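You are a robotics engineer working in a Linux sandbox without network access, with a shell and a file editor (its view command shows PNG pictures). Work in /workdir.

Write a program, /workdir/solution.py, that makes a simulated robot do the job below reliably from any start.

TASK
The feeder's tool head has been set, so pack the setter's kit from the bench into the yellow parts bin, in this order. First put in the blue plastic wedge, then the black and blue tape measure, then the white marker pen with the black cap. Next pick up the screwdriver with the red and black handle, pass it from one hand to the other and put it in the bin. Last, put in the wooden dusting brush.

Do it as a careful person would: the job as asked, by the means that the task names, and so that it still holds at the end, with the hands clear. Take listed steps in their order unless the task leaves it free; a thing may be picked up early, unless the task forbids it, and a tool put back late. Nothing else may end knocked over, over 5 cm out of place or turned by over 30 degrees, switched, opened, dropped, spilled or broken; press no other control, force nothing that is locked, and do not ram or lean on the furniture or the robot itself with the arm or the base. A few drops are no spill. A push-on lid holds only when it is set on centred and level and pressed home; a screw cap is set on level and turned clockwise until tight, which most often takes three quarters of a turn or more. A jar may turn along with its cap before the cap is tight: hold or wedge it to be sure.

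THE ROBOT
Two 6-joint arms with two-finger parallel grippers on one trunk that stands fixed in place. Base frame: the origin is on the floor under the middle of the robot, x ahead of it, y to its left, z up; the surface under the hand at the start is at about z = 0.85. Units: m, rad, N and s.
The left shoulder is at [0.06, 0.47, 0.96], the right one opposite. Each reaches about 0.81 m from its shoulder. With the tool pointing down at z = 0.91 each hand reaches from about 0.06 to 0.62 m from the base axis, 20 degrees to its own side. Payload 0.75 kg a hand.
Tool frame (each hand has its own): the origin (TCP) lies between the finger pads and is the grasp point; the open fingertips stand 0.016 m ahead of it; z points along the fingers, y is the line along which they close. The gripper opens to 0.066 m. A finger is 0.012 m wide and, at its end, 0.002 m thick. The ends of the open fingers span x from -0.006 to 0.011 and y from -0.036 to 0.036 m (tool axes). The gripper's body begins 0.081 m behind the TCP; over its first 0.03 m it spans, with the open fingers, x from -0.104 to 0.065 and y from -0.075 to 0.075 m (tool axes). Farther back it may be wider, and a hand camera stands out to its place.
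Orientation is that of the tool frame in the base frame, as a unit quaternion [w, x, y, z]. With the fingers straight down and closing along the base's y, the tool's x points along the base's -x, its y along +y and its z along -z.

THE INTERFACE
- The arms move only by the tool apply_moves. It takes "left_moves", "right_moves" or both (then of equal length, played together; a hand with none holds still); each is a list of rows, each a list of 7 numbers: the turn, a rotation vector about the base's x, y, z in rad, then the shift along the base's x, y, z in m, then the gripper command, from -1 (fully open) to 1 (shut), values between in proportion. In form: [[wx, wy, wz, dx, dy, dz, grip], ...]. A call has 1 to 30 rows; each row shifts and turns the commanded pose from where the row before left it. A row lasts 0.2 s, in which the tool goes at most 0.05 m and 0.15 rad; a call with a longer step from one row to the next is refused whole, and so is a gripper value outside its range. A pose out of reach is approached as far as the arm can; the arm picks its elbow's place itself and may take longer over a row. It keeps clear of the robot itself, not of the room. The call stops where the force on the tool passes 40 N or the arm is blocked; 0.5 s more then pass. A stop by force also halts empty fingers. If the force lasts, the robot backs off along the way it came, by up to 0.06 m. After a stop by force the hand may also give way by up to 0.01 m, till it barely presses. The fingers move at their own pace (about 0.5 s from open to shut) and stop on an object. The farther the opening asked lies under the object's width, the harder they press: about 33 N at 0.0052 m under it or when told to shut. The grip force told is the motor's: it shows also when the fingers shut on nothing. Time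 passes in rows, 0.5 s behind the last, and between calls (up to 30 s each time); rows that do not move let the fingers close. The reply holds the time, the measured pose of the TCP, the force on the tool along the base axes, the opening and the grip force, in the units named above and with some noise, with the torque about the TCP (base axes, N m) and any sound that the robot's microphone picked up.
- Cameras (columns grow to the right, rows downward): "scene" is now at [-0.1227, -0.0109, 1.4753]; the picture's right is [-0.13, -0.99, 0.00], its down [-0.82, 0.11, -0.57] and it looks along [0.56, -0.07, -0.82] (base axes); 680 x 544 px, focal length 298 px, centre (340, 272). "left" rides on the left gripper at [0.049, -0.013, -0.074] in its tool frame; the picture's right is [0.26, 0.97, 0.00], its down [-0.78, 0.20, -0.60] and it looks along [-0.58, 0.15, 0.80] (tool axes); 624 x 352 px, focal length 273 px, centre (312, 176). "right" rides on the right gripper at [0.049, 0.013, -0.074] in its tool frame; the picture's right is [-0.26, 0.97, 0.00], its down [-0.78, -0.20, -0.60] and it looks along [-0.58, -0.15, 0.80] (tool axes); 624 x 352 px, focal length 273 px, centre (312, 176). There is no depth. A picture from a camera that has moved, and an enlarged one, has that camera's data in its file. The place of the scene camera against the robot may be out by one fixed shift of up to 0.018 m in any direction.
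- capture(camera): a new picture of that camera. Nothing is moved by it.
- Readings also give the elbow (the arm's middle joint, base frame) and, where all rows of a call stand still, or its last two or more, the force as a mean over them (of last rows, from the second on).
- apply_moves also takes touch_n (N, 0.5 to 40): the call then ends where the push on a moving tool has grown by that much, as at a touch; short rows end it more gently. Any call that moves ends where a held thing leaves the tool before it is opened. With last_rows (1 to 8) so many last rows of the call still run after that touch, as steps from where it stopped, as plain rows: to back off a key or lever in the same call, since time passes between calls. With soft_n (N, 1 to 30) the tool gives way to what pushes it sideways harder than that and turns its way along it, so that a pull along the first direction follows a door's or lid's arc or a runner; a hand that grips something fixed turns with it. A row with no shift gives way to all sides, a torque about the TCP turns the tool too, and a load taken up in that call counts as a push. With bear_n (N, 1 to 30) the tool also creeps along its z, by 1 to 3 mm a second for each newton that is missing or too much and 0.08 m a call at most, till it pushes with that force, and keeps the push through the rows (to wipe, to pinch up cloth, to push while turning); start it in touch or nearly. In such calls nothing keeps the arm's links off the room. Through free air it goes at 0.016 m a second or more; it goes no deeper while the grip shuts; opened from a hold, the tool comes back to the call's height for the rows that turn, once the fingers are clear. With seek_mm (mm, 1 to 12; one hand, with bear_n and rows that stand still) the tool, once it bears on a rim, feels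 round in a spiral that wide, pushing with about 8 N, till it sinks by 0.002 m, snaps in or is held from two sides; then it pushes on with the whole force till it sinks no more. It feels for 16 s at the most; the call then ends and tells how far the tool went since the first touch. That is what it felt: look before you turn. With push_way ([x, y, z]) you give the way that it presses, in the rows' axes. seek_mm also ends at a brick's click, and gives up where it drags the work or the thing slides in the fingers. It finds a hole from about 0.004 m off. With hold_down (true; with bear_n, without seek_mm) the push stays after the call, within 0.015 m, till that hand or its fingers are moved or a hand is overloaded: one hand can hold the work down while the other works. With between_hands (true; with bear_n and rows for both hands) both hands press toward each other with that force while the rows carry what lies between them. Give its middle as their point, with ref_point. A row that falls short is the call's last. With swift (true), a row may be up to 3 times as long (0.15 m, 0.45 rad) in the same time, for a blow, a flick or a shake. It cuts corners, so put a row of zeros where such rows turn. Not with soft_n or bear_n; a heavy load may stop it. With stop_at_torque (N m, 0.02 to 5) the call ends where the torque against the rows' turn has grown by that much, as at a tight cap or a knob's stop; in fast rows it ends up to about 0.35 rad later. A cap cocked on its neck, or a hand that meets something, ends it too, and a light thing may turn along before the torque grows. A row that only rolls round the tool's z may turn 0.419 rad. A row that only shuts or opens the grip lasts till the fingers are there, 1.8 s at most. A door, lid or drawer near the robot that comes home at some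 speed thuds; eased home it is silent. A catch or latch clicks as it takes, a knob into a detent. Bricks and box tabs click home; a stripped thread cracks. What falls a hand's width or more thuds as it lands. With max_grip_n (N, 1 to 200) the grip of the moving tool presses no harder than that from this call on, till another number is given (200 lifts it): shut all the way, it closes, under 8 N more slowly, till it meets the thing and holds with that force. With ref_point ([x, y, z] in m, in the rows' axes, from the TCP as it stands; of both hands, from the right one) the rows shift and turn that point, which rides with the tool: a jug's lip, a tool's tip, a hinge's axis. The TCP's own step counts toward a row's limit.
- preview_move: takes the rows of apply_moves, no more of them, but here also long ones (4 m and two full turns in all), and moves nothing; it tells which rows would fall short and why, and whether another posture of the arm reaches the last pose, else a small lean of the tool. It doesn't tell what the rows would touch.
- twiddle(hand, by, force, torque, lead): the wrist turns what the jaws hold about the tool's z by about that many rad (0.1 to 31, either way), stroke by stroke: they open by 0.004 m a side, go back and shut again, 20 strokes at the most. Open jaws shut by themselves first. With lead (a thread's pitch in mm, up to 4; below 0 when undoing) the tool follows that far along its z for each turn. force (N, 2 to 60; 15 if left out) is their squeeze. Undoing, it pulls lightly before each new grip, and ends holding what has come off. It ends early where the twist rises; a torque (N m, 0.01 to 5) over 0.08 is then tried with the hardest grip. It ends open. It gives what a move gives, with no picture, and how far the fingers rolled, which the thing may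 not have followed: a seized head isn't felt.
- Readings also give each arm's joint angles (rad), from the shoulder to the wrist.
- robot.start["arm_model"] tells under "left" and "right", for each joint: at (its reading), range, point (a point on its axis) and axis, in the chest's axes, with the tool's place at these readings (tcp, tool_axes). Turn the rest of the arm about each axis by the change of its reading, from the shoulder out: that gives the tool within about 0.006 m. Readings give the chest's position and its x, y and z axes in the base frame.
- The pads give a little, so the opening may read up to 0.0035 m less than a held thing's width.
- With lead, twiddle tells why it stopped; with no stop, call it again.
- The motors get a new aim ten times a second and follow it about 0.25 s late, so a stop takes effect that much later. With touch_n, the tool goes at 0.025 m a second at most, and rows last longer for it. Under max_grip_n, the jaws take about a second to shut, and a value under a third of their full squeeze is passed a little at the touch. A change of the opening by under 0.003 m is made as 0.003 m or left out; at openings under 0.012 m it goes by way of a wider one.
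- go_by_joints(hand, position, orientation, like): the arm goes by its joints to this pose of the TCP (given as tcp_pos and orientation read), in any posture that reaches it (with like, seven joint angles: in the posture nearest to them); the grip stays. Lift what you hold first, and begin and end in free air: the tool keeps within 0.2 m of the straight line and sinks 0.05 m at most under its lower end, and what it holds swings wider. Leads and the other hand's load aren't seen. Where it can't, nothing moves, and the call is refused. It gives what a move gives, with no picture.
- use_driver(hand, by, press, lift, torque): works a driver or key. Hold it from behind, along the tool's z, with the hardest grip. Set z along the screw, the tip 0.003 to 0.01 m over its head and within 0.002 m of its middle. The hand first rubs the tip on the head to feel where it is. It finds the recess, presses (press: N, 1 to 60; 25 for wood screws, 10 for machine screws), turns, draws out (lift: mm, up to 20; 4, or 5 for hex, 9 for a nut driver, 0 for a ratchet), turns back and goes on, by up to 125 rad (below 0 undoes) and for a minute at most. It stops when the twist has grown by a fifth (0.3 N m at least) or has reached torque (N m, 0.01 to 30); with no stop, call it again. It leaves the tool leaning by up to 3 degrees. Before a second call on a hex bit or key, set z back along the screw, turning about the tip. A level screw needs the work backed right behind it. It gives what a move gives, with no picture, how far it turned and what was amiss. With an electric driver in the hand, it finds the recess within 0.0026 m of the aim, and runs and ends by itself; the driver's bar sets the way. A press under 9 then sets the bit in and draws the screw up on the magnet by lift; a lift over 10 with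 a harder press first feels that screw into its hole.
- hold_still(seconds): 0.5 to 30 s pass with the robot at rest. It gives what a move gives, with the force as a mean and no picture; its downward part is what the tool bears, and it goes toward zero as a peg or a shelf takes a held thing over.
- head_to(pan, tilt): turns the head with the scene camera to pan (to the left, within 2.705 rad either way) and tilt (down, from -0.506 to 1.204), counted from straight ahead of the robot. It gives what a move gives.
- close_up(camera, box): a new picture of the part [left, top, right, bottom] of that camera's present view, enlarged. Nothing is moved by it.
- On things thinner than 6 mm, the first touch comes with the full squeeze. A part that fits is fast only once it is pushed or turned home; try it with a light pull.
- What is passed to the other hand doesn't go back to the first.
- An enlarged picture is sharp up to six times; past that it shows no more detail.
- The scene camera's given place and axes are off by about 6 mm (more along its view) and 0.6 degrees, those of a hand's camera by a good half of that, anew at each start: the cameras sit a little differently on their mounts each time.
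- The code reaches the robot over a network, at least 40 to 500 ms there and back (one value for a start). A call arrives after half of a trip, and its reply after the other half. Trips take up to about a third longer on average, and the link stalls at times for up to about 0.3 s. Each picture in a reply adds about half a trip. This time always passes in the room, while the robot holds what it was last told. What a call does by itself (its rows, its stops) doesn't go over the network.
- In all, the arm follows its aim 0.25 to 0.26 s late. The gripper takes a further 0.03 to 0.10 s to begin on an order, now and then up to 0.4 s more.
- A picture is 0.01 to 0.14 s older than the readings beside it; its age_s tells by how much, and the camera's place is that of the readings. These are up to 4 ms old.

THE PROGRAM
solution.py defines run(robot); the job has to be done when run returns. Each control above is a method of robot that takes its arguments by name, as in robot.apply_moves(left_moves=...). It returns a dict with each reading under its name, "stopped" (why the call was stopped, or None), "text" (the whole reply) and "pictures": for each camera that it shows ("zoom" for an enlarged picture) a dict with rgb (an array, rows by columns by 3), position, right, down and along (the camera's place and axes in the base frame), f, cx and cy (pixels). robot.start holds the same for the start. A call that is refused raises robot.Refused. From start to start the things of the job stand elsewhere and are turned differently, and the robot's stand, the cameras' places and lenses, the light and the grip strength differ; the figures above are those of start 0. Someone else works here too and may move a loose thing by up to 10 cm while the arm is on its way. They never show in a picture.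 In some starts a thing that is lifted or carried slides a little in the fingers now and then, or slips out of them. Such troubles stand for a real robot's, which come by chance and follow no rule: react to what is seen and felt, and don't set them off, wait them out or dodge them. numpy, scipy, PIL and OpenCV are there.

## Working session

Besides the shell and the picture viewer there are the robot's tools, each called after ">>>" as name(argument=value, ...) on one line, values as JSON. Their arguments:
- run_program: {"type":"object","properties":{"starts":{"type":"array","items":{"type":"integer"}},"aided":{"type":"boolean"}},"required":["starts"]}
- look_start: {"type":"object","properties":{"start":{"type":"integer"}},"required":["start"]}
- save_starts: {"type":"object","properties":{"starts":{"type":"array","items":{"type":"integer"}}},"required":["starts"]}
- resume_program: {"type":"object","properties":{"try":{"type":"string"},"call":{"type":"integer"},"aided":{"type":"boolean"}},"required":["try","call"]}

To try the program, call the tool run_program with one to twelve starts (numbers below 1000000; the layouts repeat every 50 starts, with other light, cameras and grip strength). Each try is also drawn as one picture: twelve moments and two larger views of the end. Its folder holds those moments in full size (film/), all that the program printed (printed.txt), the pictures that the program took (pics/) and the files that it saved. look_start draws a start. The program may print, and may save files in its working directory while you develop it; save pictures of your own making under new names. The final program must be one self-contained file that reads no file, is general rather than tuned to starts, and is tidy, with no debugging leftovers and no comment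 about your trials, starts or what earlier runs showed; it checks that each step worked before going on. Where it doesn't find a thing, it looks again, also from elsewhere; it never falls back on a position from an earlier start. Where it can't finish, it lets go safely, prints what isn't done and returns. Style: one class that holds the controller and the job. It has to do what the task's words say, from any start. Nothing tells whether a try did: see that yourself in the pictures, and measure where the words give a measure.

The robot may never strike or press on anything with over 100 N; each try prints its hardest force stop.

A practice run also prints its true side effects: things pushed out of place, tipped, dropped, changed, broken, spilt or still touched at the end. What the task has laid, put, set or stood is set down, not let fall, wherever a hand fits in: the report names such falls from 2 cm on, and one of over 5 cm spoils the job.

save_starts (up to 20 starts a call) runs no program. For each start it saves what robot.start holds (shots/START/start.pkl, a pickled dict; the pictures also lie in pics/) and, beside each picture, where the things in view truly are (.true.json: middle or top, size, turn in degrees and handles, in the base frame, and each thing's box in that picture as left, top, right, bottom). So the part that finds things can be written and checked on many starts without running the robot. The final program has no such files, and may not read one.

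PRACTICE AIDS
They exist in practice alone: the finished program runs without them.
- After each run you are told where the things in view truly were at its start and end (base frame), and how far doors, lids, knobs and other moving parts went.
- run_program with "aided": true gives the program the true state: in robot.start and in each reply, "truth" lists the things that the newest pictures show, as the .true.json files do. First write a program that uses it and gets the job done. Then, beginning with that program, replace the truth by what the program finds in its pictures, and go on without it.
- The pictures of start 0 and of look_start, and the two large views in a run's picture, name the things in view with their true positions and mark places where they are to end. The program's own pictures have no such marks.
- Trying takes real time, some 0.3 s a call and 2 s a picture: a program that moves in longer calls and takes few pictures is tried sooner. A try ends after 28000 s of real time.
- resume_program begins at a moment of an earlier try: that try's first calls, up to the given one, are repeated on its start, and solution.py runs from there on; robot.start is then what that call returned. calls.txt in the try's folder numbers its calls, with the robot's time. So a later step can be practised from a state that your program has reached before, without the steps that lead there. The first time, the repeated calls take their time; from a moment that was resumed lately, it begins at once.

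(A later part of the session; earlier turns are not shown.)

```bash
cd /workdir/dev; cat debug.py; cat build.sh
```

```text
from p6_job import *
#---8<---

import pickle, time, traceback
np.set_printoptions(precision=3, suppress=True, linewidth=200)
SHORT={'pile wedge':'wedge','parts bin':'bin','tape measure':'tape','marker pen':'marker','cross screwdriver':'screwdriver','dusting brush':'brush'}
def mm(v): return np.round(np.asarray(v)*1000).astype(int)
def dg(v): return np.round(np.degrees(v),1)
class Spy:
    def __init__(s,robot): s.r=robot; s.start=robot.start; s.Refused=robot.Refused; s.truth={}; s.n=0; s.pics=[]; s.log=None; s.fresh=[]; s.calls=[]
    def __getattr__(s,k):
        f=getattr(s.r,k)
        def g(**kw):
            o=f(**kw); s.n+=1
            s.calls.append((k,kw,{a:b for a,b in o.items() if a not in('pictures','truth')},{h:c.copy() for h,c in s.owner.commands.items()}))
            t=o.get('truth')
            if t and o.get('pictures'):
                t=t['things'] if isinstance(t,dict) else t
                s.fresh=[SHORT[x['name']] for x in t if x['name'] in SHORT]
                s.truth.update({SHORT[x['name']]:x for x in t if x['name'] in SHORT})
            if o.get('pictures'): s.pic=list(o['pictures'].values())[0]
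            if o.get('stopped'): s.log('   stop:',o['stopped'][:90])
            for l in o.get('text','').splitlines():
                if any(w in l for w in('sound','heard','short','thud')): s.log('   text:',l[:150])
            return o
        return g
_sight,_fit,_judge=sight,fit,judge
class Debug(KitPacker):
    def __init__(s,robot):
        s.lines=[]; s.views=[]; robot.log=s.log; robot.owner=s
        KitPacker.__init__(s,robot)
        global judge
        def judge(view,name,seen,strict=False):
            seen=_judge(view,name,seen,strict)
            if hasattr(view,'rec'): view.rec['seen'].append((name,view.camera.copy(),seen.guess,seen.pose,seen.quality,seen.shown,np.packbits(view.hidden>0)))
            return seen
    def log(s,*a): s.lines.append('%3d %5.1f '%(s.robot.n,s.readings['t'])+' '.join(str(x) for x in a))
    def keep(s,v,tag):
        p=dict(s.robot.pic); p['rgb']=cv2.imencode('.jpg',np.ascontiguousarray(p['rgb'][...,::-1]),[1,97,cv2.IMWRITE_JPEG_SAMPLING_FACTOR,cv2.IMWRITE_JPEG_SAMPLING_FACTOR_444])[1]
        v.rec=dict(pic=p,tag=tag,n=s.robot.n,seen=[],truth=dict(s.robot.truth),camera=s.camera(v,s.errors),mount=s.mounts.get(v.source),gap={h:s.gap(h) for h in OTHER},errors=s.errors.copy(),source=v.source,joints=getattr(v,'joints',None),given=getattr(v,'given',None),poses=dict(s.poses),packed=dict(s.packed),held={h:(x.name,x.hold) for h,x in s.held.items() if x},tools={h:s.tool(h) for h in OTHER},blind=np.packbits(v.blind>0))
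        s.views.append(v.rec); s.log('view',len(s.views)-1,tag); return v
    def hand_view(s,h): return s.keep(super().hand_view(h),h)
    def scene_view(s,points=None): return s.keep(super().scene_view(points),'scene')
    def err(s,n):
        t=s.robot.truth.get(n)
        if not t or n not in s.poses: return ''
        return 'err %s %.1f'%(mm(s.poses[n][:2,3]-t['centre'][:2]),(np.degrees(heading(s.poses[n]))-t['yaw']+90)%180-90)
    def fuse(s,view,name,seen):
        ok=super().fuse(view,name,seen)
        s.log('  fuse',name,'q%.2f sh%.2f chi%.0f'%(seen.quality,seen.shown,seen.surprise),'' if ok else 'REJECT',s.err(name)); return ok
    def discover(s,view,name,places):
        ok=super().discover(view,name,places); s.log('  discover',name,ok); return ok
    def plan_hold(s,h,n,spans):
        p=super().plan_hold(h,n,spans); s.log('PLAN hold',h,n,'c%d fall %d'%(mm(p.cost),mm(p.fall)),'at',mm(pinched(p.hold))); return p
    def plan_setting_down(s,h,t):
        T=super().plan_setting_down(h,t); s.log('PLAN SETDOWN',h,t,T.goal[:3,3],'c',mm(T.cost)); return T
    def inspect(s,h,n):
        ok=super().inspect(h,n); B=s.poses['bin']; s.views[-1]['after']=dict(s.packed); T=s.robot.truth
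        s.log('INSPECT',n,ok,*['%s%s'%(k[:3],mm((B@P)[:3,3]-T[k]['centre']) if k in T else mm(P[:3,3])) for k,P in s.packed.items()],'| fell',mm(s.let-(T[n]['centre'][2] if n in T else (B@s.packed.get(n,B))[2,3])),'tilt',T.get(n,{}).get('tilt')); return ok
    def plan_grasp(s,h,n,m):
        p=super().plan_grasp(h,n,m); s.log('PLAN grasp',h,n,'c%d'%mm(p.cost),p.possible,mm(p.best[:1]),dg(p.best[1:3]),mm(p.best[4:6]),dg(p.best[6:])); return p
    def plan_placing(s,h,m,near=None):
        p=super().plan_placing(h,m,near); s.log('PLAN place',h,'c%d fall %d'%(mm(p.cost),mm(p.fall)),mm(p.best[:2]),dg(p.best[2:]),'z',mm(p.goal[2,3]),'tilt',dg(np.arccos(-p.goal[2,2]))); return p
    def plan_pass(s,g):
        p=super().plan_pass(g); s.log('PLAN pass c%d'%mm(p.cost),p.best[:3],dg(p.best[3:]),'giver at',mm(pinched(s.held[g].hold)),'taker at',mm(pinched(inverse(p.on_thing)))); return p
    easing=False; let=0
    def follow(s,h,path):
        ok=super().follow(h,path)
        if s.easing: s.log('      stage z',mm(path[-1][2,3]),mm((s.tool(h)-path[-1])[:3,3]),dg(turn_between(path[-1],s.tool(h))),'F',s.readings[h+'_force'],'lag',mm((s.reported(h)-forward(h,s.commands[h]))[2,3]),'d',mm(stretch(h,path[-1])))
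        return ok
    def ease_to(s,h,goal):
        s.easing=True; d=super().ease_to(h,goal); s.easing=False; s.log('ease',h,mm((s.tool(h)-goal)[:3,3]),dg(turn_between(goal,s.tool(h))),'F',s.readings[h+'_force']); return d
    def open_to(s,h,g,**k):
        super().open_to(h,g,**k)
        if g<FULL_GAP: s.log('grip',h,mm(g),'->',round(s.gap(h)*1000,1),s.readings[h+'_finger_force'])
    def check_hold(s,h):
        b=s.held[h].hold if s.held[h] else None; ok=super().check_hold(h)
        if ok:
            x=s.held[h]; D=x.hold@inverse(b); s.views[-1]['after']=x.hold; s.log('hold',x.name,'q%.2f'%x.quality,'moved',mm(D[:3,3]),dg(turn_between(b,x.hold)),'gap',round(s.gap(h)*1000,1),s.holderr(h))
        else: s.log('LOST',h)
        return ok
    def holderr(s,h):
        x=s.held[h]; t=s.robot.truth.get(x.name); P=s.tool(h)@x.hold
        if not t or x.name not in s.robot.fresh: return ''
        return 'ERR %s yaw %.0f slope %.0f/%s'%(mm(s.tool(h)[:3,:3].T@(P[:3,3]-t['centre'])),(np.degrees(heading(P))-t['yaw']+90)%180-90,np.degrees(np.arcsin(P[2,0])),t.get('tilt'))
    def reach_for_offer(s,t,on):
        P=super().reach_for_offer(t,on); o=s.held[OTHER[t]].offer; s.log('offer q%.2f'%o.quality,mm((o.pose-o.guess)[:3,3]),dg(turn_between(o.guess,o.pose))); return P
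    def travel(s,h,goal,**k):
        ok=super().travel(h,goal,**k)
        if not ok or distance(s.tool(h),goal)>.025: s.log('TRAVEL',h,ok,mm((s.tool(h)-goal)[:3,3]))
        return ok
    def let_go(s,h,gap):
        x=s.held[h]; P=s.tool(h)@x.hold
        s.log('RELEASE',x.name,'lowest',mm(apply(P,CLOUDS[x.name])[:,2].min()-BIN_FLOOR),'middle',mm(P[2,3]-s.pit(x.name,0).lowest),'balance',mm(apply(P,[[HOLDS[x.name].balance,0,0]])[0,2]-s.pit(x.name,0).lowest))
        t=s.robot.truth.get(x.name); s.let=t['centre'][2] if t and x.name in s.robot.fresh else P[2,3]
        return super().let_go(h,gap)
    def reset_command(s,h):
        b=s.reported(h); l=mm((b-forward(h,s.commands[h]))[2,3]); super().reset_command(h); s.log('reset',h,'lag',l,'moved',mm((s.reported(h)-b)[:3,3]),'REFUSED' if h in s.unsure else '')
    def pick(s,n): s.log('PICK',n); return super().pick(n)
    def find(s,n): s.log('FIND',n); return super().find(n)
    def survey(s,*n): s.log('SURVEY',*n); return super().survey(*n)
def run(robot):
    d=Debug(Spy(robot)); t0=time.process_time()
    try: d.run()
    except Exception: d.log(traceback.format_exc()); print(traceback.format_exc()[-600:])
    d.log('errors',dg(d.errors[:12]),mm(d.errors[12:15]),'mount',d.mount_match,'cpu',time.process_time()-t0)
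    open('log.txt','w').write('\n'.join(d.lines)+'\n'); pickle.dump(d.views,open('log.pkl','wb')); pickle.dump(d.robot.calls,open('calls.pkl','wb'))
    print('packed',len(d.packed),*['%s %d'%(k.lower(),sum(k in l for l in d.lines)) for k in ('PICK','LOST','SETDOWN','stop:')],'cpu %d'%(time.process_time()-t0))
#!/bin/bash
# usage: build.sh file...   (dev import headers up to the #---8<--- mark are dropped)
for f in "$@"; do if grep -q '^#---8<---' $f; then sed '1,/^#---8<---/d' $f; else cat $f; fi; done > /workdir/solution.py
```

```bash
cd /workdir/dev; cat p1_geom.py p2_model.py; sed -n 255,273p p6_job.py
```

```text
import itertools
from types import SimpleNamespace as Record

import cv2
import numpy as np
from scipy.spatial import ConvexHull, cKDTree
from scipy.spatial.transform import Rotation

# ---------------------------------------------------------------- geometry
# Poses are 4 x 4 matrices in the base frame; most helpers also take stacks of them.

BENCH = 0.85
UP = np.array([0.0, 0.0, 1.0])


def pose(shift=(0, 0, 0), turn=(0, 0, 0)):
    """The pose with this origin and this rotation vector."""
    shift, turn = np.broadcast_arrays(np.asarray(shift, float), np.asarray(turn, float))
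    T = np.zeros(shift.shape[:-1] + (4, 4))
    T[..., :3, :3] = Rotation.from_rotvec(turn.reshape(-1, 3).copy()).as_matrix().reshape(shift.shape + (3,))
    T[..., :3, 3] = shift
    T[..., 3, 3] = 1
    return T


def about(axis, angle):
    """A turn about the x (0), y (1) or z (2) axis."""
    T = np.zeros(np.shape(angle) + (4, 4))
    i, j = (axis + 1) % 3, (axis + 2) % 3
    T[..., axis, axis] = T[..., 3, 3] = 1
    T[..., i, i] = T[..., j, j] = np.cos(angle)
    T[..., j, i], T[..., i, j] = np.sin(angle), -np.sin(angle)
    return T


def inverse(T):
    return np.linalg.inv(T)


def apply(T, points):
    return np.asarray(points, float) @ np.swapaxes(T[..., :3, :3], -1, -2) + T[..., None, :3, 3]


def shifted(T, shift):
    """T moved along the base axes."""
    return pose(shift) @ T


def turn_between(A, B):
    """The rotation vector, in base axes, that turns A into B."""
    return Rotation.from_matrix(B[..., :3, :3] @ np.swapaxes(A[..., :3, :3], -1, -2)).as_rotvec()


def distance(A, B):
    return np.linalg.norm((A - B)[..., :3, 3], axis=-1)


def angle_between(A, B):
    return np.linalg.norm(turn_between(A, B), axis=-1)


def heading(T):
    return np.arctan2(T[1, 0], T[0, 0])


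def unit(v):
    return v / np.maximum(np.linalg.norm(v, axis=-1, keepdims=True), 1e-12)


def block(xs, ys, zs):
    return np.array(list(itertools.product(xs, ys, zs)), float)


def lathe(*profile):
    """Points of a body of revolution about x, from (x, radius) pairs."""
    a = np.linspace(0, 2 * np.pi, 20, endpoint=False)
    return np.array([(x, r * np.cos(t), r * np.sin(t)) for x, r in profile for t in a])


def rounded(xs, ys, zs, r):
    """Points of a block whose edges are rounded by r."""
    core = block(*[(lo + r, hi - r) for lo, hi in (xs, ys, zs)])
    ball = unit(np.array([d for d in itertools.product((-1, 0, 1), repeat=3) if any(d)], float))
    middle = core.mean(0)
    return np.array([c + r * d for c in core for d in ball if np.all(d * (c - middle) >= 0)])


def pivot(T, turn):
    """T turned about its own origin by a rotation vector in base axes."""
    turned = pose(turn=turn) @ T
    turned[..., :3, 3] = T[..., :3, 3]
    return turned


def corners(parts):
    return np.vstack([points for _, points in parts])


def spread_out(pool, count):
    """The indices of so many points of the pool that lie well apart, the outermost first."""
    chosen, room = [], np.linalg.norm(pool - pool.mean(0), axis=1)
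    for _ in range(count):
        chosen.append(room.argmax())
        room = np.minimum(room, np.linalg.norm(pool - pool[chosen[-1]], axis=1))
    return chosen


def cloud(parts, count):
    """So many points, spread evenly over the corners and edges of a shape."""
    share = np.linspace(0, 1, 25)[:, None, None, None]
    faces = np.vstack([points[ConvexHull(points).simplices] for _, points in parts])
    pool = np.unique(np.round(faces + share * (np.roll(faces, 1, 1) - faces), 4).reshape(-1, 3), axis=0)
    return pool[spread_out(pool, count)]
from p1_geom import *
#---8<---


# ---------------------------------------------------------------- shapes
# A shape is a list of convex parts, each (colour, corner points), about the middle of the thing.

def prism(profile, half_width):
    """An outline in x and z, drawn out along y."""
    return np.array([(x, y, z) for x, z in profile for y in (-half_width, half_width)])


def disc(radius, start=0.0, end=2 * np.pi):
    return [(radius * np.cos(a), radius * np.sin(a)) for a in np.linspace(start, end, 17)]


def bin_shape():
    """The bin: x across, y from its low front to its back; the walls lean out a little."""
    full, low = (-0.0625, 0.0618), (-0.0625, 0.0066)
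    across, front, back = (-0.0716, 0.0716), (-0.1166, -0.1136), (0.1139, 0.1169)
    parts = [block(across, back, full), block(across, front, low), block(across, (0.106, 0.1169), (0.042, 0.051)),
             block(across, (-0.1166, 0.1169), (-0.0625, -0.0585))]
    for side in (-1, 1):
        parts.append(np.vstack([block([side * 0.0746], (-0.1136, 0.1139), full),
                                block([side * 0.0716], (-0.1166, 0.1169), full)]))
        parts.append(block((side * 0.0635, side * 0.0716), front, full))
    for points in parts:
        points[:, :2] *= 1 - 0.2 * (0.0618 - points[:, 2:])
    return [("yellow", points) for points in parts]


def finger_shape(gap, whole=False):
    """The two fingers in the tool frame: their pointed halves, or with the bulging roots as well."""
    parts = [np.vstack([block((-0.0018, 0.0081), (0.0004, 0.0024), [0.016]),
                        block((-0.0211, 0.0198), (0.0055, 0.0255), [-0.04])])]
    if whole:
        parts.append(np.vstack([block((-0.022, 0.022), (0.005, 0.026), (-0.04, -0.066)),
                                block((-0.029, 0.028), (0.005, 0.029), (-0.047, -0.058))]))
    return [("dark", (points + [0, gap / 2, 0]) * [1, side, 1]) for points in parts for side in (-1, 1)]


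# The rest of the hand in the tool frame: slide rail, motor, the two camera heads, wrist.
HAND_BODY = [("dark", np.vstack([block(*sides) for sides in blocks])) for blocks in (
    [((-0.021, 0.021), (-0.075, 0.075), (-0.107, -0.077)), ((-0.036, 0.029), (-0.03, 0.03), (-0.107, -0.079))],
    [((-0.06, 0.025), (-0.022, 0.022), (-0.135, -0.1))],
    [((0.04, 0.065), (-0.025, 0.025), (-0.093, -0.068))],
    [((-0.104, -0.085), (-0.022, 0.022), [-0.092]), ((-0.111, -0.06), (-0.022, 0.022), (-0.135, -0.107))],
    [((-0.035, 0.03), (-0.035, 0.035), (-0.23, -0.135))])]

SHAPES = {
    "bin": bin_shape(),
    "wedge": [("blue", prism([(-0.07, -0.011), (-0.07, -0.0097), (0.042, 0.0107), (0.07, 0.0107), (0.07, -0.011)],
                             0.0188))],
    "tape": [("case", np.vstack([prism(disc(0.0336 - r, 0, np.pi) + [(r - 0.0342, r - 0.033), (0.036 - r, r - 0.033)],
                                       0.013 + r) for r in (0, 0.0026)])),
             ("case", prism(disc(0.025), 0.0185)),
             ("blue", prism([(0.016, 0.029), (0.0218, 0.0305), (0.0298, 0.0228), (0.0285, 0.0167)], 0.0065))],
    "marker": [("dark", lathe((0.0188, 0.0096), (0.0637, 0.0096), (0.0668, 0.008))),
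               ("white", lathe((-0.061, 0.0085), (0.0188, 0.0085))),
               ("dark", lathe((-0.068, 0.0078), (-0.067, 0.0087), (-0.061, 0.0087)))],
    "screwdriver": [("red", lathe((-0.1015, 0.007), (-0.0995, 0.0125), (-0.094, 0.0167), (-0.0855, 0.017))),
                    ("dark", lathe((-0.0855, 0.017), (-0.045, 0.0172), (-0.0244, 0.0128))),
                    ("red", lathe((-0.0244, 0.0128), (-0.008, 0.0136), (-0.0035, 0.0122))),
                    ("steel", lathe((-0.0035, 0.003), (0.087, 0.003))),
                    ("dark", lathe((0.087, 0.003), (0.097, 0.003), (0.102, 0.001)))],
    "brush": [("wood", rounded((-0.065, 0.065), (-0.018, 0.018), (0.0057, 0.023), 0.0055)),
              ("dark", block((-0.0605, 0.0605), (-0.0158, 0.0158), (-0.023, 0.0057)))],
}


# How each thing is held, in its own frame: the span of x and the z at which it may be gripped, the x at which it
# balances, how much a grip away from there counts against it, and the turns about x at which it can lie.
HOLDS = {
    "wedge": Record(span=(0.02, 0.056), level=0.002, balance=0.018, droop=2.5, rests=(0, 90, 180, 270)),
    "tape": Record(span=(-0.003, 0.003), level=0.013, balance=0.0, droop=100, rests=(0, 90, 270)),
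    "marker": Record(span=(-0.045, 0.045), level=0.0, balance=0.0, droop=3, rests=(0,)),
    "screwdriver": Record(span=(-0.068, -0.014), level=0.0, balance=-0.035, droop=6, rests=(0,)),
    "brush": Record(span=(-0.04, 0.04), level=0.012, balance=0.0, droop=6, rests=(0, 90, 180, 270)),
}
# Lying on its side, the tape measure fits between the fingers only aslant, across its back corner.
TAPE_CORNER = pose([-0.014, 0, -0.0035], [0, -0.26, 0])
CLOUDS = {name: cloud(parts, 110) for name, parts in SHAPES.items()}
FINGER_CLOUD, BODY_CLOUD = cloud(finger_shape(0.02, whole=True)[::2], 70), cloud(HAND_BODY, 300)


def hand_cloud(gap):
    finger = FINGER_CLOUD - [0, gap / 2 - 0.01, 0]
    return np.vstack([finger, finger * [1, -1, 1], BODY_CLOUD])


def resting_poses(name):
    """The ways in which a thing can lie on the bench at the origin, the usual one first."""
    poses = []
    for degrees in HOLDS[name].rests if name in HOLDS else (0,):
        slope = {("screwdriver", 0): 0.056, ("wedge", 180): -0.18}.get((name, degrees), 0.0)
        T = about(1, slope) @ about(0, np.radians(degrees))
        poses.append(shifted(T, UP * (BENCH - apply(T, corners(SHAPES[name]))[:, 2].min())))
    return poses
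        for other, T in others:
            in_front = name != "bin" and name not in carried or other in carried
            if other != name and in_front:
                middle = corners(SHAPES[other]).mean(0)
                paint(view.hidden, project(view, apply(T, middle + (corners(SHAPES[other]) - middle) * 1.06)))

    def apparent(self, view, name, guess, change):
        """How a thing would appear moved from the guess (shift and turn), were the estimate changed like this."""
        own = change[..., SLOTS[name]]
        P = pivot(shifted(self.poses[name], own * [1, 1, 0]), own * UP)
        seen = view.camera @ inverse(self.camera(view, self.errors + change[..., :18])) @ P
        return np.hstack([(seen - guess)[..., :3, 3], turn_between(guess, seen)])

    def fuse(self, view, name, seen):
        """Improves the whole estimate by a sighting, unless the two contradict each other."""
        noise = (16 if view.source == "scene" else 4) * seen.covariance + np.diag(SIGHT_DOUBT ** 2)
        change = np.zeros(len(self.covariance))
        steps = np.vstack([change, 1e-4 * np.eye(len(change))])
        for _ in range(2):
```

```bash
cd /workdir/dev; cat p3_vision.py p4_arm.py
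```

```text
from p2_model import *
#---8<---


# ---------------------------------------------------------------- pictures

TILE = 0.16


def camera_pose(picture):
    axes = np.stack([picture[key] for key in ("right", "down", "along")], 1)
    return pose(picture["position"], Rotation.from_matrix(axes).as_rotvec())


def make_view(picture, whites):
    """A picture with its camera, a soft mask for each colour of the kit, and masks for what is out of sight.

    whites gathers the bench's colour in this camera's pictures, for those that show little of the bench.
    """
    rgb = cv2.GaussianBlur(np.asarray(picture["rgb"], np.float32), (0, 0), 0.7)
    whites.append(bench_colour(rgb))
    white = np.median(whites, axis=0)
    white *= np.clip(whites[-1].sum() / white.sum(), 0.85, 1.15)
    return Record(camera=camera_pose(picture), f=picture["f"], centre=np.array([picture["cx"], picture["cy"]]) - 0.5,
                  rgb=rgb, white=white, colours=colour_masks(rgb, white),
                  blind=np.zeros(rgb.shape[:2], np.uint8), hidden=np.zeros(rgb.shape[:2], np.uint8))


def bench_colour(rgb):
    """The colour of the grey bench top, which serves as the picture's white."""
    pixels = rgb[::4, ::4].reshape(-1, 3) + 1
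    level = pixels.mean(1)
    grey = (np.ptp(pixels, axis=1) < 0.3 * pixels.max(1)) & (level > 0.55 * np.percentile(level, 90))
    if grey.mean() < 0.02:
        return np.full(3, max(np.percentile(pixels.max(1), 90), 60.0))
    white = np.median(pixels[grey], axis=0)
    unclipped = grey & (pixels.max(1) < 250)
    if unclipped.mean() > 0.02:
        white = white.mean() * np.median(pixels[unclipped] / level[unclipped, None], axis=0)
    return white


def ramp(x, start, end):
    return np.clip((x - start) / (end - start), 0, 1)


def colour_masks(rgb, white):
    r, g, b = np.moveaxis((rgb + 6) / (white + 6), -1, 0).astype(np.float32)
    warm, sunny, level = np.log(r / g), np.log(g / b), np.maximum(np.maximum(r, g), b)
    lit = ramp(level, 0.15, 0.28)
    masks = {
        "blue": ramp(-warm - sunny, 0.2, 0.45) * lit,
        "yellow": ramp(sunny - warm, 0.3, 0.5) * ramp(warm, -0.15, -0.05) * lit,
        "wood": ramp(warm, 0.08, 0.17) * ramp(warm, 0.6, 0.45) * ramp(sunny, 0.12, 0.22)
        * ramp(sunny - warm, 0.45, 0.28) * lit,
        "red": ramp(warm, 0.35, 0.6) * ramp(sunny - warm, 0.0, -0.2) * lit,
    }
    plain = ramp(np.abs(warm) + np.abs(sunny), 0.5, 0.3)
    masks["dark"] = ramp(level, 0.68, 0.45) * np.maximum(plain, 1 - lit)
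    label = cv2.morphologyEx(masks["blue"], cv2.MORPH_CLOSE, np.ones((19, 19)))
    masks["case"] = np.max([ramp(level, 0.68, 0.45) * ramp(sunny, 0.5, 0.3) * ramp(warm, 0.5, 0.3), 1 - lit, label], 0)
    masks["white"] = ramp(level, 0.55, 0.8) * plain
    masks["steel"] = plain
    return masks


def project(view, points):
    local = apply(inverse(view.camera), points)
    return view.centre + view.f * local[..., :2] / np.maximum(local[..., 2:], 0.005)


def before_lens(view, T, points):
    """The corners of a convex part at the pose T, cut off where it reaches behind the camera."""
    depth = apply(inverse(view.camera) @ T, points)[:, 2] - 0.01
    front, back = depth > 0, depth <= 0
    share = (depth[front, None] / (depth[front, None] - depth[back]))[..., None]
    return np.vstack([points[front], (points[front, None] * (1 - share) + points[back] * share).reshape(-1, 3)])


def sample(image, pixels, outside=0):
    """The image's values at these (column, row) places; pixels is a grid of them."""
    return cv2.remap(image, pixels.astype(np.float32), None, cv2.INTER_LINEAR, borderValue=outside)


def paint(mask, pixels, value=1):
    """Fills the convex hull of these pixels."""
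    hull = cv2.convexHull(np.round(np.clip(pixels, -8000, 8000) * 8).astype(np.int32))
    cv2.fillConvexPoly(mask, hull, value, shift=3)


def inside(polygon, pixels):
    """Which pixels lie in the convex polygon, whose corners are in OpenCV's order."""
    side = np.roll(polygon, -1, 0) - polygon
    offset = pixels[:, None] - polygon
    return np.all(side[:, 0] * offset[..., 1] - side[:, 1] * offset[..., 0] >= 0, axis=1)


def outline(view, parts, T):
    """The visible outline of each part: (colour, points in the thing's frame, pixels, outward normals)."""
    hulls = []
    for colour, vertices in parts:
        vertices = before_lens(view, T, vertices)
        if len(vertices) > 3:
            pixels = project(view, apply(T, vertices))
            order = cv2.convexHull(pixels.astype(np.float32), returnPoints=False)[:, 0]
            depth = np.linalg.norm(apply(T, vertices).mean(0) - view.camera[:3, 3])
            hulls.append((colour, vertices[order], pixels[order], depth))
    height, width = view.hidden.shape
    for colour, vertices, polygon, depth in hulls:
        if colour in ("white", "steel") or len(vertices) < 3:
            continue
        side = np.roll(polygon, -1, 0) - polygon
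        length = np.linalg.norm(side, axis=1)
        ends = np.cumsum(length)
        along = np.linspace(0, ends[-1], int(np.clip(ends[-1] / 5, 12, 1500)), endpoint=False)
        edge = np.searchsorted(ends, along, side="right")
        share = 1 - (ends[edge] - along) / np.maximum(length[edge], 1e-9)
        far = apply(inverse(view.camera) @ T, vertices)[:, 2]
        share = share * far[edge] / (share * far[edge] + (1 - share) * np.roll(far, -1)[edge])
        points = vertices[edge] + share[:, None] * (np.roll(vertices, -1, 0) - vertices)[edge]
        pixels = project(view, apply(T, points))
        normals = unit(side[edge, ::-1] * [1, -1])
        seen = np.all((pixels > 3) & (pixels < [width - 4, height - 4]), axis=1)
        for other_colour, _, other, other_depth in hulls:
            if other is not polygon and (other_colour == colour or other_depth < depth):
                seen &= ~inside(other, pixels + 2 * normals)
        if seen.any():
            yield colour, points[seen], pixels[seen], normals[seen]


def find_edges(view, colour, pixels, normals, reach):
    """Looks along each normal for where the colour ends: (offset in pixels, found, open to view)."""
    half = 4
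    steps = np.arange(-reach - half, reach + half + 1)
    line = pixels[:, None] + steps[:, None] * normals[:, None]
    blocked = sample(view.hidden, line, 1) > 0
    total = np.cumsum(np.pad(sample(view.colours[colour], line), ((0, 0), (1, 0))), axis=1)
    k = np.arange(half, len(steps) - half)
    drop = (total[:, k] - total[:, k - half] - total[:, k + half + 1] + total[:, k + 1]) / half
    shut = np.cumsum(np.pad(blocked, ((0, 0), (1, 0))), axis=1)
    free = shut[:, k + half + 1] == shut[:, k - half]
    best = np.argmax(drop * free * (1 - 0.4 * np.abs(steps[k]) / reach), axis=1)
    rows = np.arange(len(pixels))
    found = (drop * free)[rows, best] > 0.3
    # The edge itself lies where the picture changes fastest.
    fine = steps[k][best][:, None] + np.arange(-3, 3.1, 0.5)
    profile = sample(view.rgb, pixels[:, None] + fine[..., None] * normals[:, None])
    slope = np.einsum("nkc,nc->nk", np.diff(profile, axis=1), unit(profile[:, -1] - profile[:, 0]))
    weight = np.maximum(slope - 0.5 * slope.max(1, keepdims=True), 0) + 1e-9
    return (weight * (fine[:, :-1] + 0.25)).sum(1) / weight.sum(1), found, free[:, reach]


def fit(view, parts, guess, spread, reaches, frame=None):
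    """Lays a shape's outline on the picture's edges, by a shift and a turn about the frame.

    spread is the standard deviation expected of these six numbers; reaches tells how many pixels far the edges are
    sought, round by round. Returns the pose, the share of the visible outline that matched, and what the edges
    alone say of the six numbers (reading, with its covariance).
    """
    frame = pose(guess[:3, 3]) if frame is None else frame
    spread, x = np.asarray(spread, float), np.zeros(6)
    grain = max(1.0, 0.0005 * view.f / np.linalg.norm(guess[:3, 3] - view.camera[:3, 3]))

    def placed(x):
        return frame @ pose((x * spread)[..., :3], (x * spread)[..., 3:]) @ inverse(frame) @ guess

    for reach in reaches:
        marks = [(points, pixels, normals, *find_edges(view, colour, pixels, normals, reach))
                 for colour, points, pixels, normals in outline(view, parts, placed(x))]
        if sum(mark[4].sum() for mark in marks) < 8:
            return Record(guess=guess, pose=guess, matched=0.0)
        points, pixels, normals, offset, found, free = (np.concatenate(column) for column in zip(*marks))
        moved = project(view, apply(placed(x + 1e-3 * np.eye(6)), points[found])) - pixels[found]
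        jacobian, error, step = (moved * normals[found]).sum(-1).T / 1e-3, -offset[found], np.zeros(6)
        for scale in (reach, reach / 2, reach / 3, reach / 4):
            weight = 1 / (1 + ((error + jacobian @ step) / max(scale, grain)) ** 2) ** 2 / (2 * grain + reach / 4) ** 2
            information = jacobian.T @ (weight[:, None] * jacobian) + np.eye(6)
            step = -np.linalg.solve(information, jacobian.T @ (weight * error) + x)
        x = x + step
    matched = (np.abs(error + jacobian @ step) < 2.2 * grain).sum() / (free | found).sum()
    doubt = np.linalg.inv(information - 0.99 * np.eye(6))
    return Record(guess=guess, pose=placed(x), matched=matched, reading=spread * (doubt @ information @ x),
                  covariance=doubt * np.outer(spread, spread))


def draw_shape(parts, T, eye, to_pixels, size):
    """For each colour of a shape, the mask of where it shows from this eye point."""
    colours, canvas = sorted({colour for colour, _ in parts}), np.zeros(size, np.uint8)
    placed = [(colour, apply(T, points)) for colour, points in parts]
    for colour, points in sorted(placed, key=lambda part: -np.linalg.norm(part[1].mean(0) - eye)):
        paint(canvas, to_pixels(points), 1 + colours.index(colour))
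    return {colour: (canvas == 1 + index).astype(np.uint8) for index, colour in enumerate(colours)}


def judge(view, name, sighting, strict=False):
    """Adds to a sighting how much of the thing is open to view, and how well that part agrees with the picture.

    A strict judge also wants to see both the black and the blue of the tape measure's case.
    """
    height, width = view.hidden.shape
    parts = [(colour, before_lens(view, sighting.pose, points)) for colour, points in SHAPES[name]]
    masks = draw_shape([part for part in parts if len(part[1])], sighting.pose, view.camera[:3, 3],
                       lambda points: project(view, points), (height, width))
    areas = [(view.colours[colour][(mask > 0) & (view.hidden == 0)], colour) for colour, mask in masks.items()]
    fills = [values.mean() for values, colour in areas if len(values) > 30 and colour != "steel"]
    if strict and "case" in masks and fills:
        area = np.any(list(masks.values()), 0) & (view.hidden == 0)
        fills += [15 * view.colours["blue"][area].mean(), 1.5 * view.colours["dark"][area].mean()]
    sighting.shown = (sample(view.hidden, project(view, apply(sighting.pose, CLOUDS[name]))[None], 1) == 0).mean()
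    sighting.quality = sighting.matched * ramp(min(fills, default=0.0), 0.1, 0.5)
    return sighting


def likely_poses(view, name, rest, places):
    """Slides drawings of a thing over the picture, laid flat on the bench, in tiles around these places.

    Returns (score, pose) for the best spot of each tile and heading.
    """
    parts, eye, level = SHAPES[name], view.camera[:3, 3], rest[2, 3]
    cell = 0.006 if name == "bin" else 0.003
    half, slack = 40, round(TILE / 2 / cell) + 2
    steps = cell * np.arange(-half - slack, half + slack + 1)
    results = []
    for place in places:
        middle = np.array([place[0], place[1], level])
        pixels = project(view, middle + np.stack(np.meshgrid(steps, steps, [0.0]), -1)[:, :, 0])
        visible = sample(view.hidden, pixels, 1) == 0
        evidence = {colour: (sample(view.colours[colour], pixels) - 0.5) * visible for colour, _ in parts}
        if (evidence[parts[0][0]][half // 2:-half // 2, half // 2:-half // 2] > 0).sum() < 8:
            continue

        def to_cells(points):
            flat = eye + (points - eye) * (eye[2] - level) / np.maximum(eye[2] - points[:, 2:], 0.01)
            return (flat - middle)[:, :2] / cell + half

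        for yaw in np.radians(np.arange(0, 360, 10)):
            T = pose([place[0], place[1], 0], yaw * UP) @ rest
            score = best = 0.0
            for colour, mask in draw_shape(parts, T, eye, to_cells, (2 * half + 1,) * 2).items():
                if colour != "steel":
                    around = mask if colour == "white" else cv2.dilate(mask, np.ones((7, 7), np.uint8))
                    kernel = (2.0 * mask - around).astype(np.float32) * (0.3 if colour == "white" else 1)
                    score = score + cv2.matchTemplate(evidence[colour], kernel, cv2.TM_CCORR)
                    best += np.abs(kernel).sum() / 2
            _, top, _, spot = cv2.minMaxLoc(score)
            results.append((top / best, shifted(T, [(spot[0] - slack) * cell, (spot[1] - slack) * cell, 0])))
    return results


def sight(view, name, guess, spread, strict=False):
    """Fits a thing near a guessed pose and judges the fit."""
    pixels_per_metre = view.f / np.linalg.norm(guess[:3, 3] - view.camera[:3, 3])
    reaches = np.geomspace(np.clip(pixels_per_metre * 0.012, 8, 30), np.clip(pixels_per_metre * 0.002, 4, 7), 6)
    return judge(view, name, fit(view, SHAPES[name], guess, spread, reaches.round().astype(int)), strict)


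def search(view, name, rests, places, spread, strict=True):
    """The best sighting of a thing that lies in one of these ways near one of these places, or None."""
    candidates = sorted((c for rest in rests for c in likely_poses(view, name, rest, places)), key=lambda c: -c[0])
    tried, best = [], None
    for score, T in candidates:
        if len(tried) == 8 or score < max(0.2, 0.6 * candidates[0][0]):
            break
        if all(distance(T, other) > 0.02 or angle_between(T, other) > 0.4 for other in tried):
            tried.append(T)
            sighting = sight(view, name, T, spread, strict)
            sighting.merit = sighting.quality + score
            if best is None or sighting.merit > best.merit:
                best = sighting
    return best
from p2_model import *
#---8<---


# ---------------------------------------------------------------- arms
# Joints: waist, shoulder, elbow, forearm roll, wrist pitch, wrist roll (counted as for the right arm).

SHOULDER = {"left": np.array([0.06, 0.47, 0.96]), "right": np.array([0.06, -0.47, 0.96])}
UPPER_ARM, FOREARM, HAND_LENGTH = np.array([0.06, 0.0, 0.3]), 0.3, 0.2
EASY_REACH, FULL_REACH = 0.572, 0.589       # from shoulder to wrist; a nearly straight arm is hard to steer
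JOINT_LOW = np.array([-1.9, -1.2, 0.55, -2.6, 0.3, -2.85])
JOINT_HIGH = np.array([1.9, 1.15, 2.75, 2.6, 2.1, 2.85])


def forward(hand, joints):
    """The tool's pose at these joint angles."""
    waist, shoulder, elbow, twist, pitch, roll = np.moveaxis(joints, -1, 0)
    return (pose(SHOULDER[hand]) @ about(2, waist) @ about(1, shoulder) @ pose(UPPER_ARM) @ about(1, elbow)
            @ pose(FOREARM * UP) @ about(2, twist) @ about(1, pitch) @ about(2, roll) @ pose(HAND_LENGTH * UP))


def joints_for(hand, T):
    """The joint angles, elbow up, for a pose of the tool; out of reach the elbow comes out straight."""
    wrist = T[..., :3, 3] - HAND_LENGTH * T[..., :3, 2] - SHOULDER[hand]
    upper, crook = np.linalg.norm(UPPER_ARM), np.arctan2(UPPER_ARM[0], UPPER_ARM[2])
    bend = np.arccos(np.clip(((wrist ** 2).sum(-1) - upper ** 2 - FOREARM ** 2) / (2 * upper * FOREARM), -1, 1))
    waist = np.arctan2(wrist[..., 1], wrist[..., 0])
    shoulder = (np.arctan2(np.hypot(wrist[..., 0], wrist[..., 1]), wrist[..., 2]) - crook
                - np.arctan2(FOREARM * np.sin(bend), upper + FOREARM * np.cos(bend)))
    R = np.swapaxes(about(2, waist) @ about(1, shoulder + bend + crook), -1, -2) @ T
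    return np.stack([waist, shoulder, bend + crook, np.arctan2(R[..., 1, 2], R[..., 0, 2]),
                     np.arccos(np.clip(R[..., 2, 2], -1, 1)), np.arctan2(R[..., 2, 1], -R[..., 2, 0])], -1)


def arm_solids(hand, joints, gap):
    """Generous convex bodies, as points in the base frame, that cover an arm and its hand."""
    T = forward(hand, joints)
    elbow = apply(pose(SHOULDER[hand]) @ about(2, joints[0]) @ about(1, joints[1]), [UPPER_ARM])[0]
    wrist = T[:3, 3] - HAND_LENGTH * T[:3, 2]
    cube = block(*[(-1, 1)] * 3)
    links = [np.vstack([end + 0.042 * cube for end in ends]) for ends in ((SHOULDER[hand], elbow), (elbow, wrist))]
    parts = [apply(T, points) for _, points in HAND_BODY + finger_shape(gap, whole=True)]
    return links + [(points[:, None] + 0.005 * cube).reshape(-1, 3) for points in parts]


def joint_room(hand, T):
    """How far, in rad, the joints stay inside their comfortable range; below zero the pose is out of reach."""
    joints = joints_for(hand, T)
    return np.minimum(joints - JOINT_LOW, JOINT_HIGH - joints).min(-1)


def lead(hand, joints, way):
    """By how much the command has to lead the joints against weight and friction; way runs from -1 to 1."""
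    lever = np.linalg.norm((forward(hand, joints)[..., :3, 3] - SHOULDER[hand])[..., :2], axis=-1, keepdims=True)
    sag = np.array([0, -0.006, -0.003, 0, 0, 0]) + lever * [0, -0.038, -0.004, 0, 0, 0]
    friction = np.array([0.003, 0.003, 0.007, 0.004, 0.006, 0.004]) + lever * [0, 0.036, 0.008, 0, 0, 0]
    return sag + friction * way


def stretch(hand, T):
    """The distance from the shoulder to the wrist."""
    return np.linalg.norm(T[..., :3, 3] - HAND_LENGTH * T[..., :3, 2] - SHOULDER[hand], axis=-1)


def within_reach(hand, T, reach=EASY_REACH):
    """T, leaned about the TCP just so far that the wrist comes within reach."""
    to_shoulder = SHOULDER[hand] - T[..., :3, 3]
    span = np.linalg.norm(to_shoulder, axis=-1, keepdims=True)
    allowed = np.arccos(np.clip((span ** 2 + HAND_LENGTH ** 2 - reach ** 2) / (2 * span * HAND_LENGTH), -1, 1))
    present = np.arccos(np.clip((-T[..., :3, 2] * to_shoulder / span).sum(-1, keepdims=True), -1, 1))
    return pivot(T, unit(np.cross(to_shoulder, T[..., :3, 2])) * np.maximum(present - allowed, 0))


def line(hand, start, end, step):
    """Poses along the straight way from start to end, without the start."""
    share = np.linspace(0, 1, 2 + int(distance(start, end) / step))[1:, None]
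    poses = shifted(pivot(start, share * turn_between(start, end)), share * (end - start)[:3, 3])
    reach = (1 - share) * stretch(hand, start) + share * stretch(hand, end)
    return within_reach(hand, poses, np.clip(reach, 0.53, FULL_REACH))


def paced(hand, joints):
    """Poses, one for each row of a move, along the way through these joint angles."""
    def resampled(joints, marks, at):
        return np.stack([np.interp(at, marks, column) for column in joints.T], 1)

    fine = resampled(joints, np.arange(len(joints)), np.linspace(0, len(joints) - 1, 12 * len(joints)))
    poses = forward(hand, fine)
    rows = np.maximum(distance(poses[:-1], poses[1:]) / 0.035, angle_between(poses[:-1], poses[1:]) / 0.12)
    rows = np.concatenate([[0], np.cumsum(rows + 1e-9)])
    return forward(hand, resampled(fine, rows, np.linspace(0, rows[-1], int(rows[-1]) + 2)))
```

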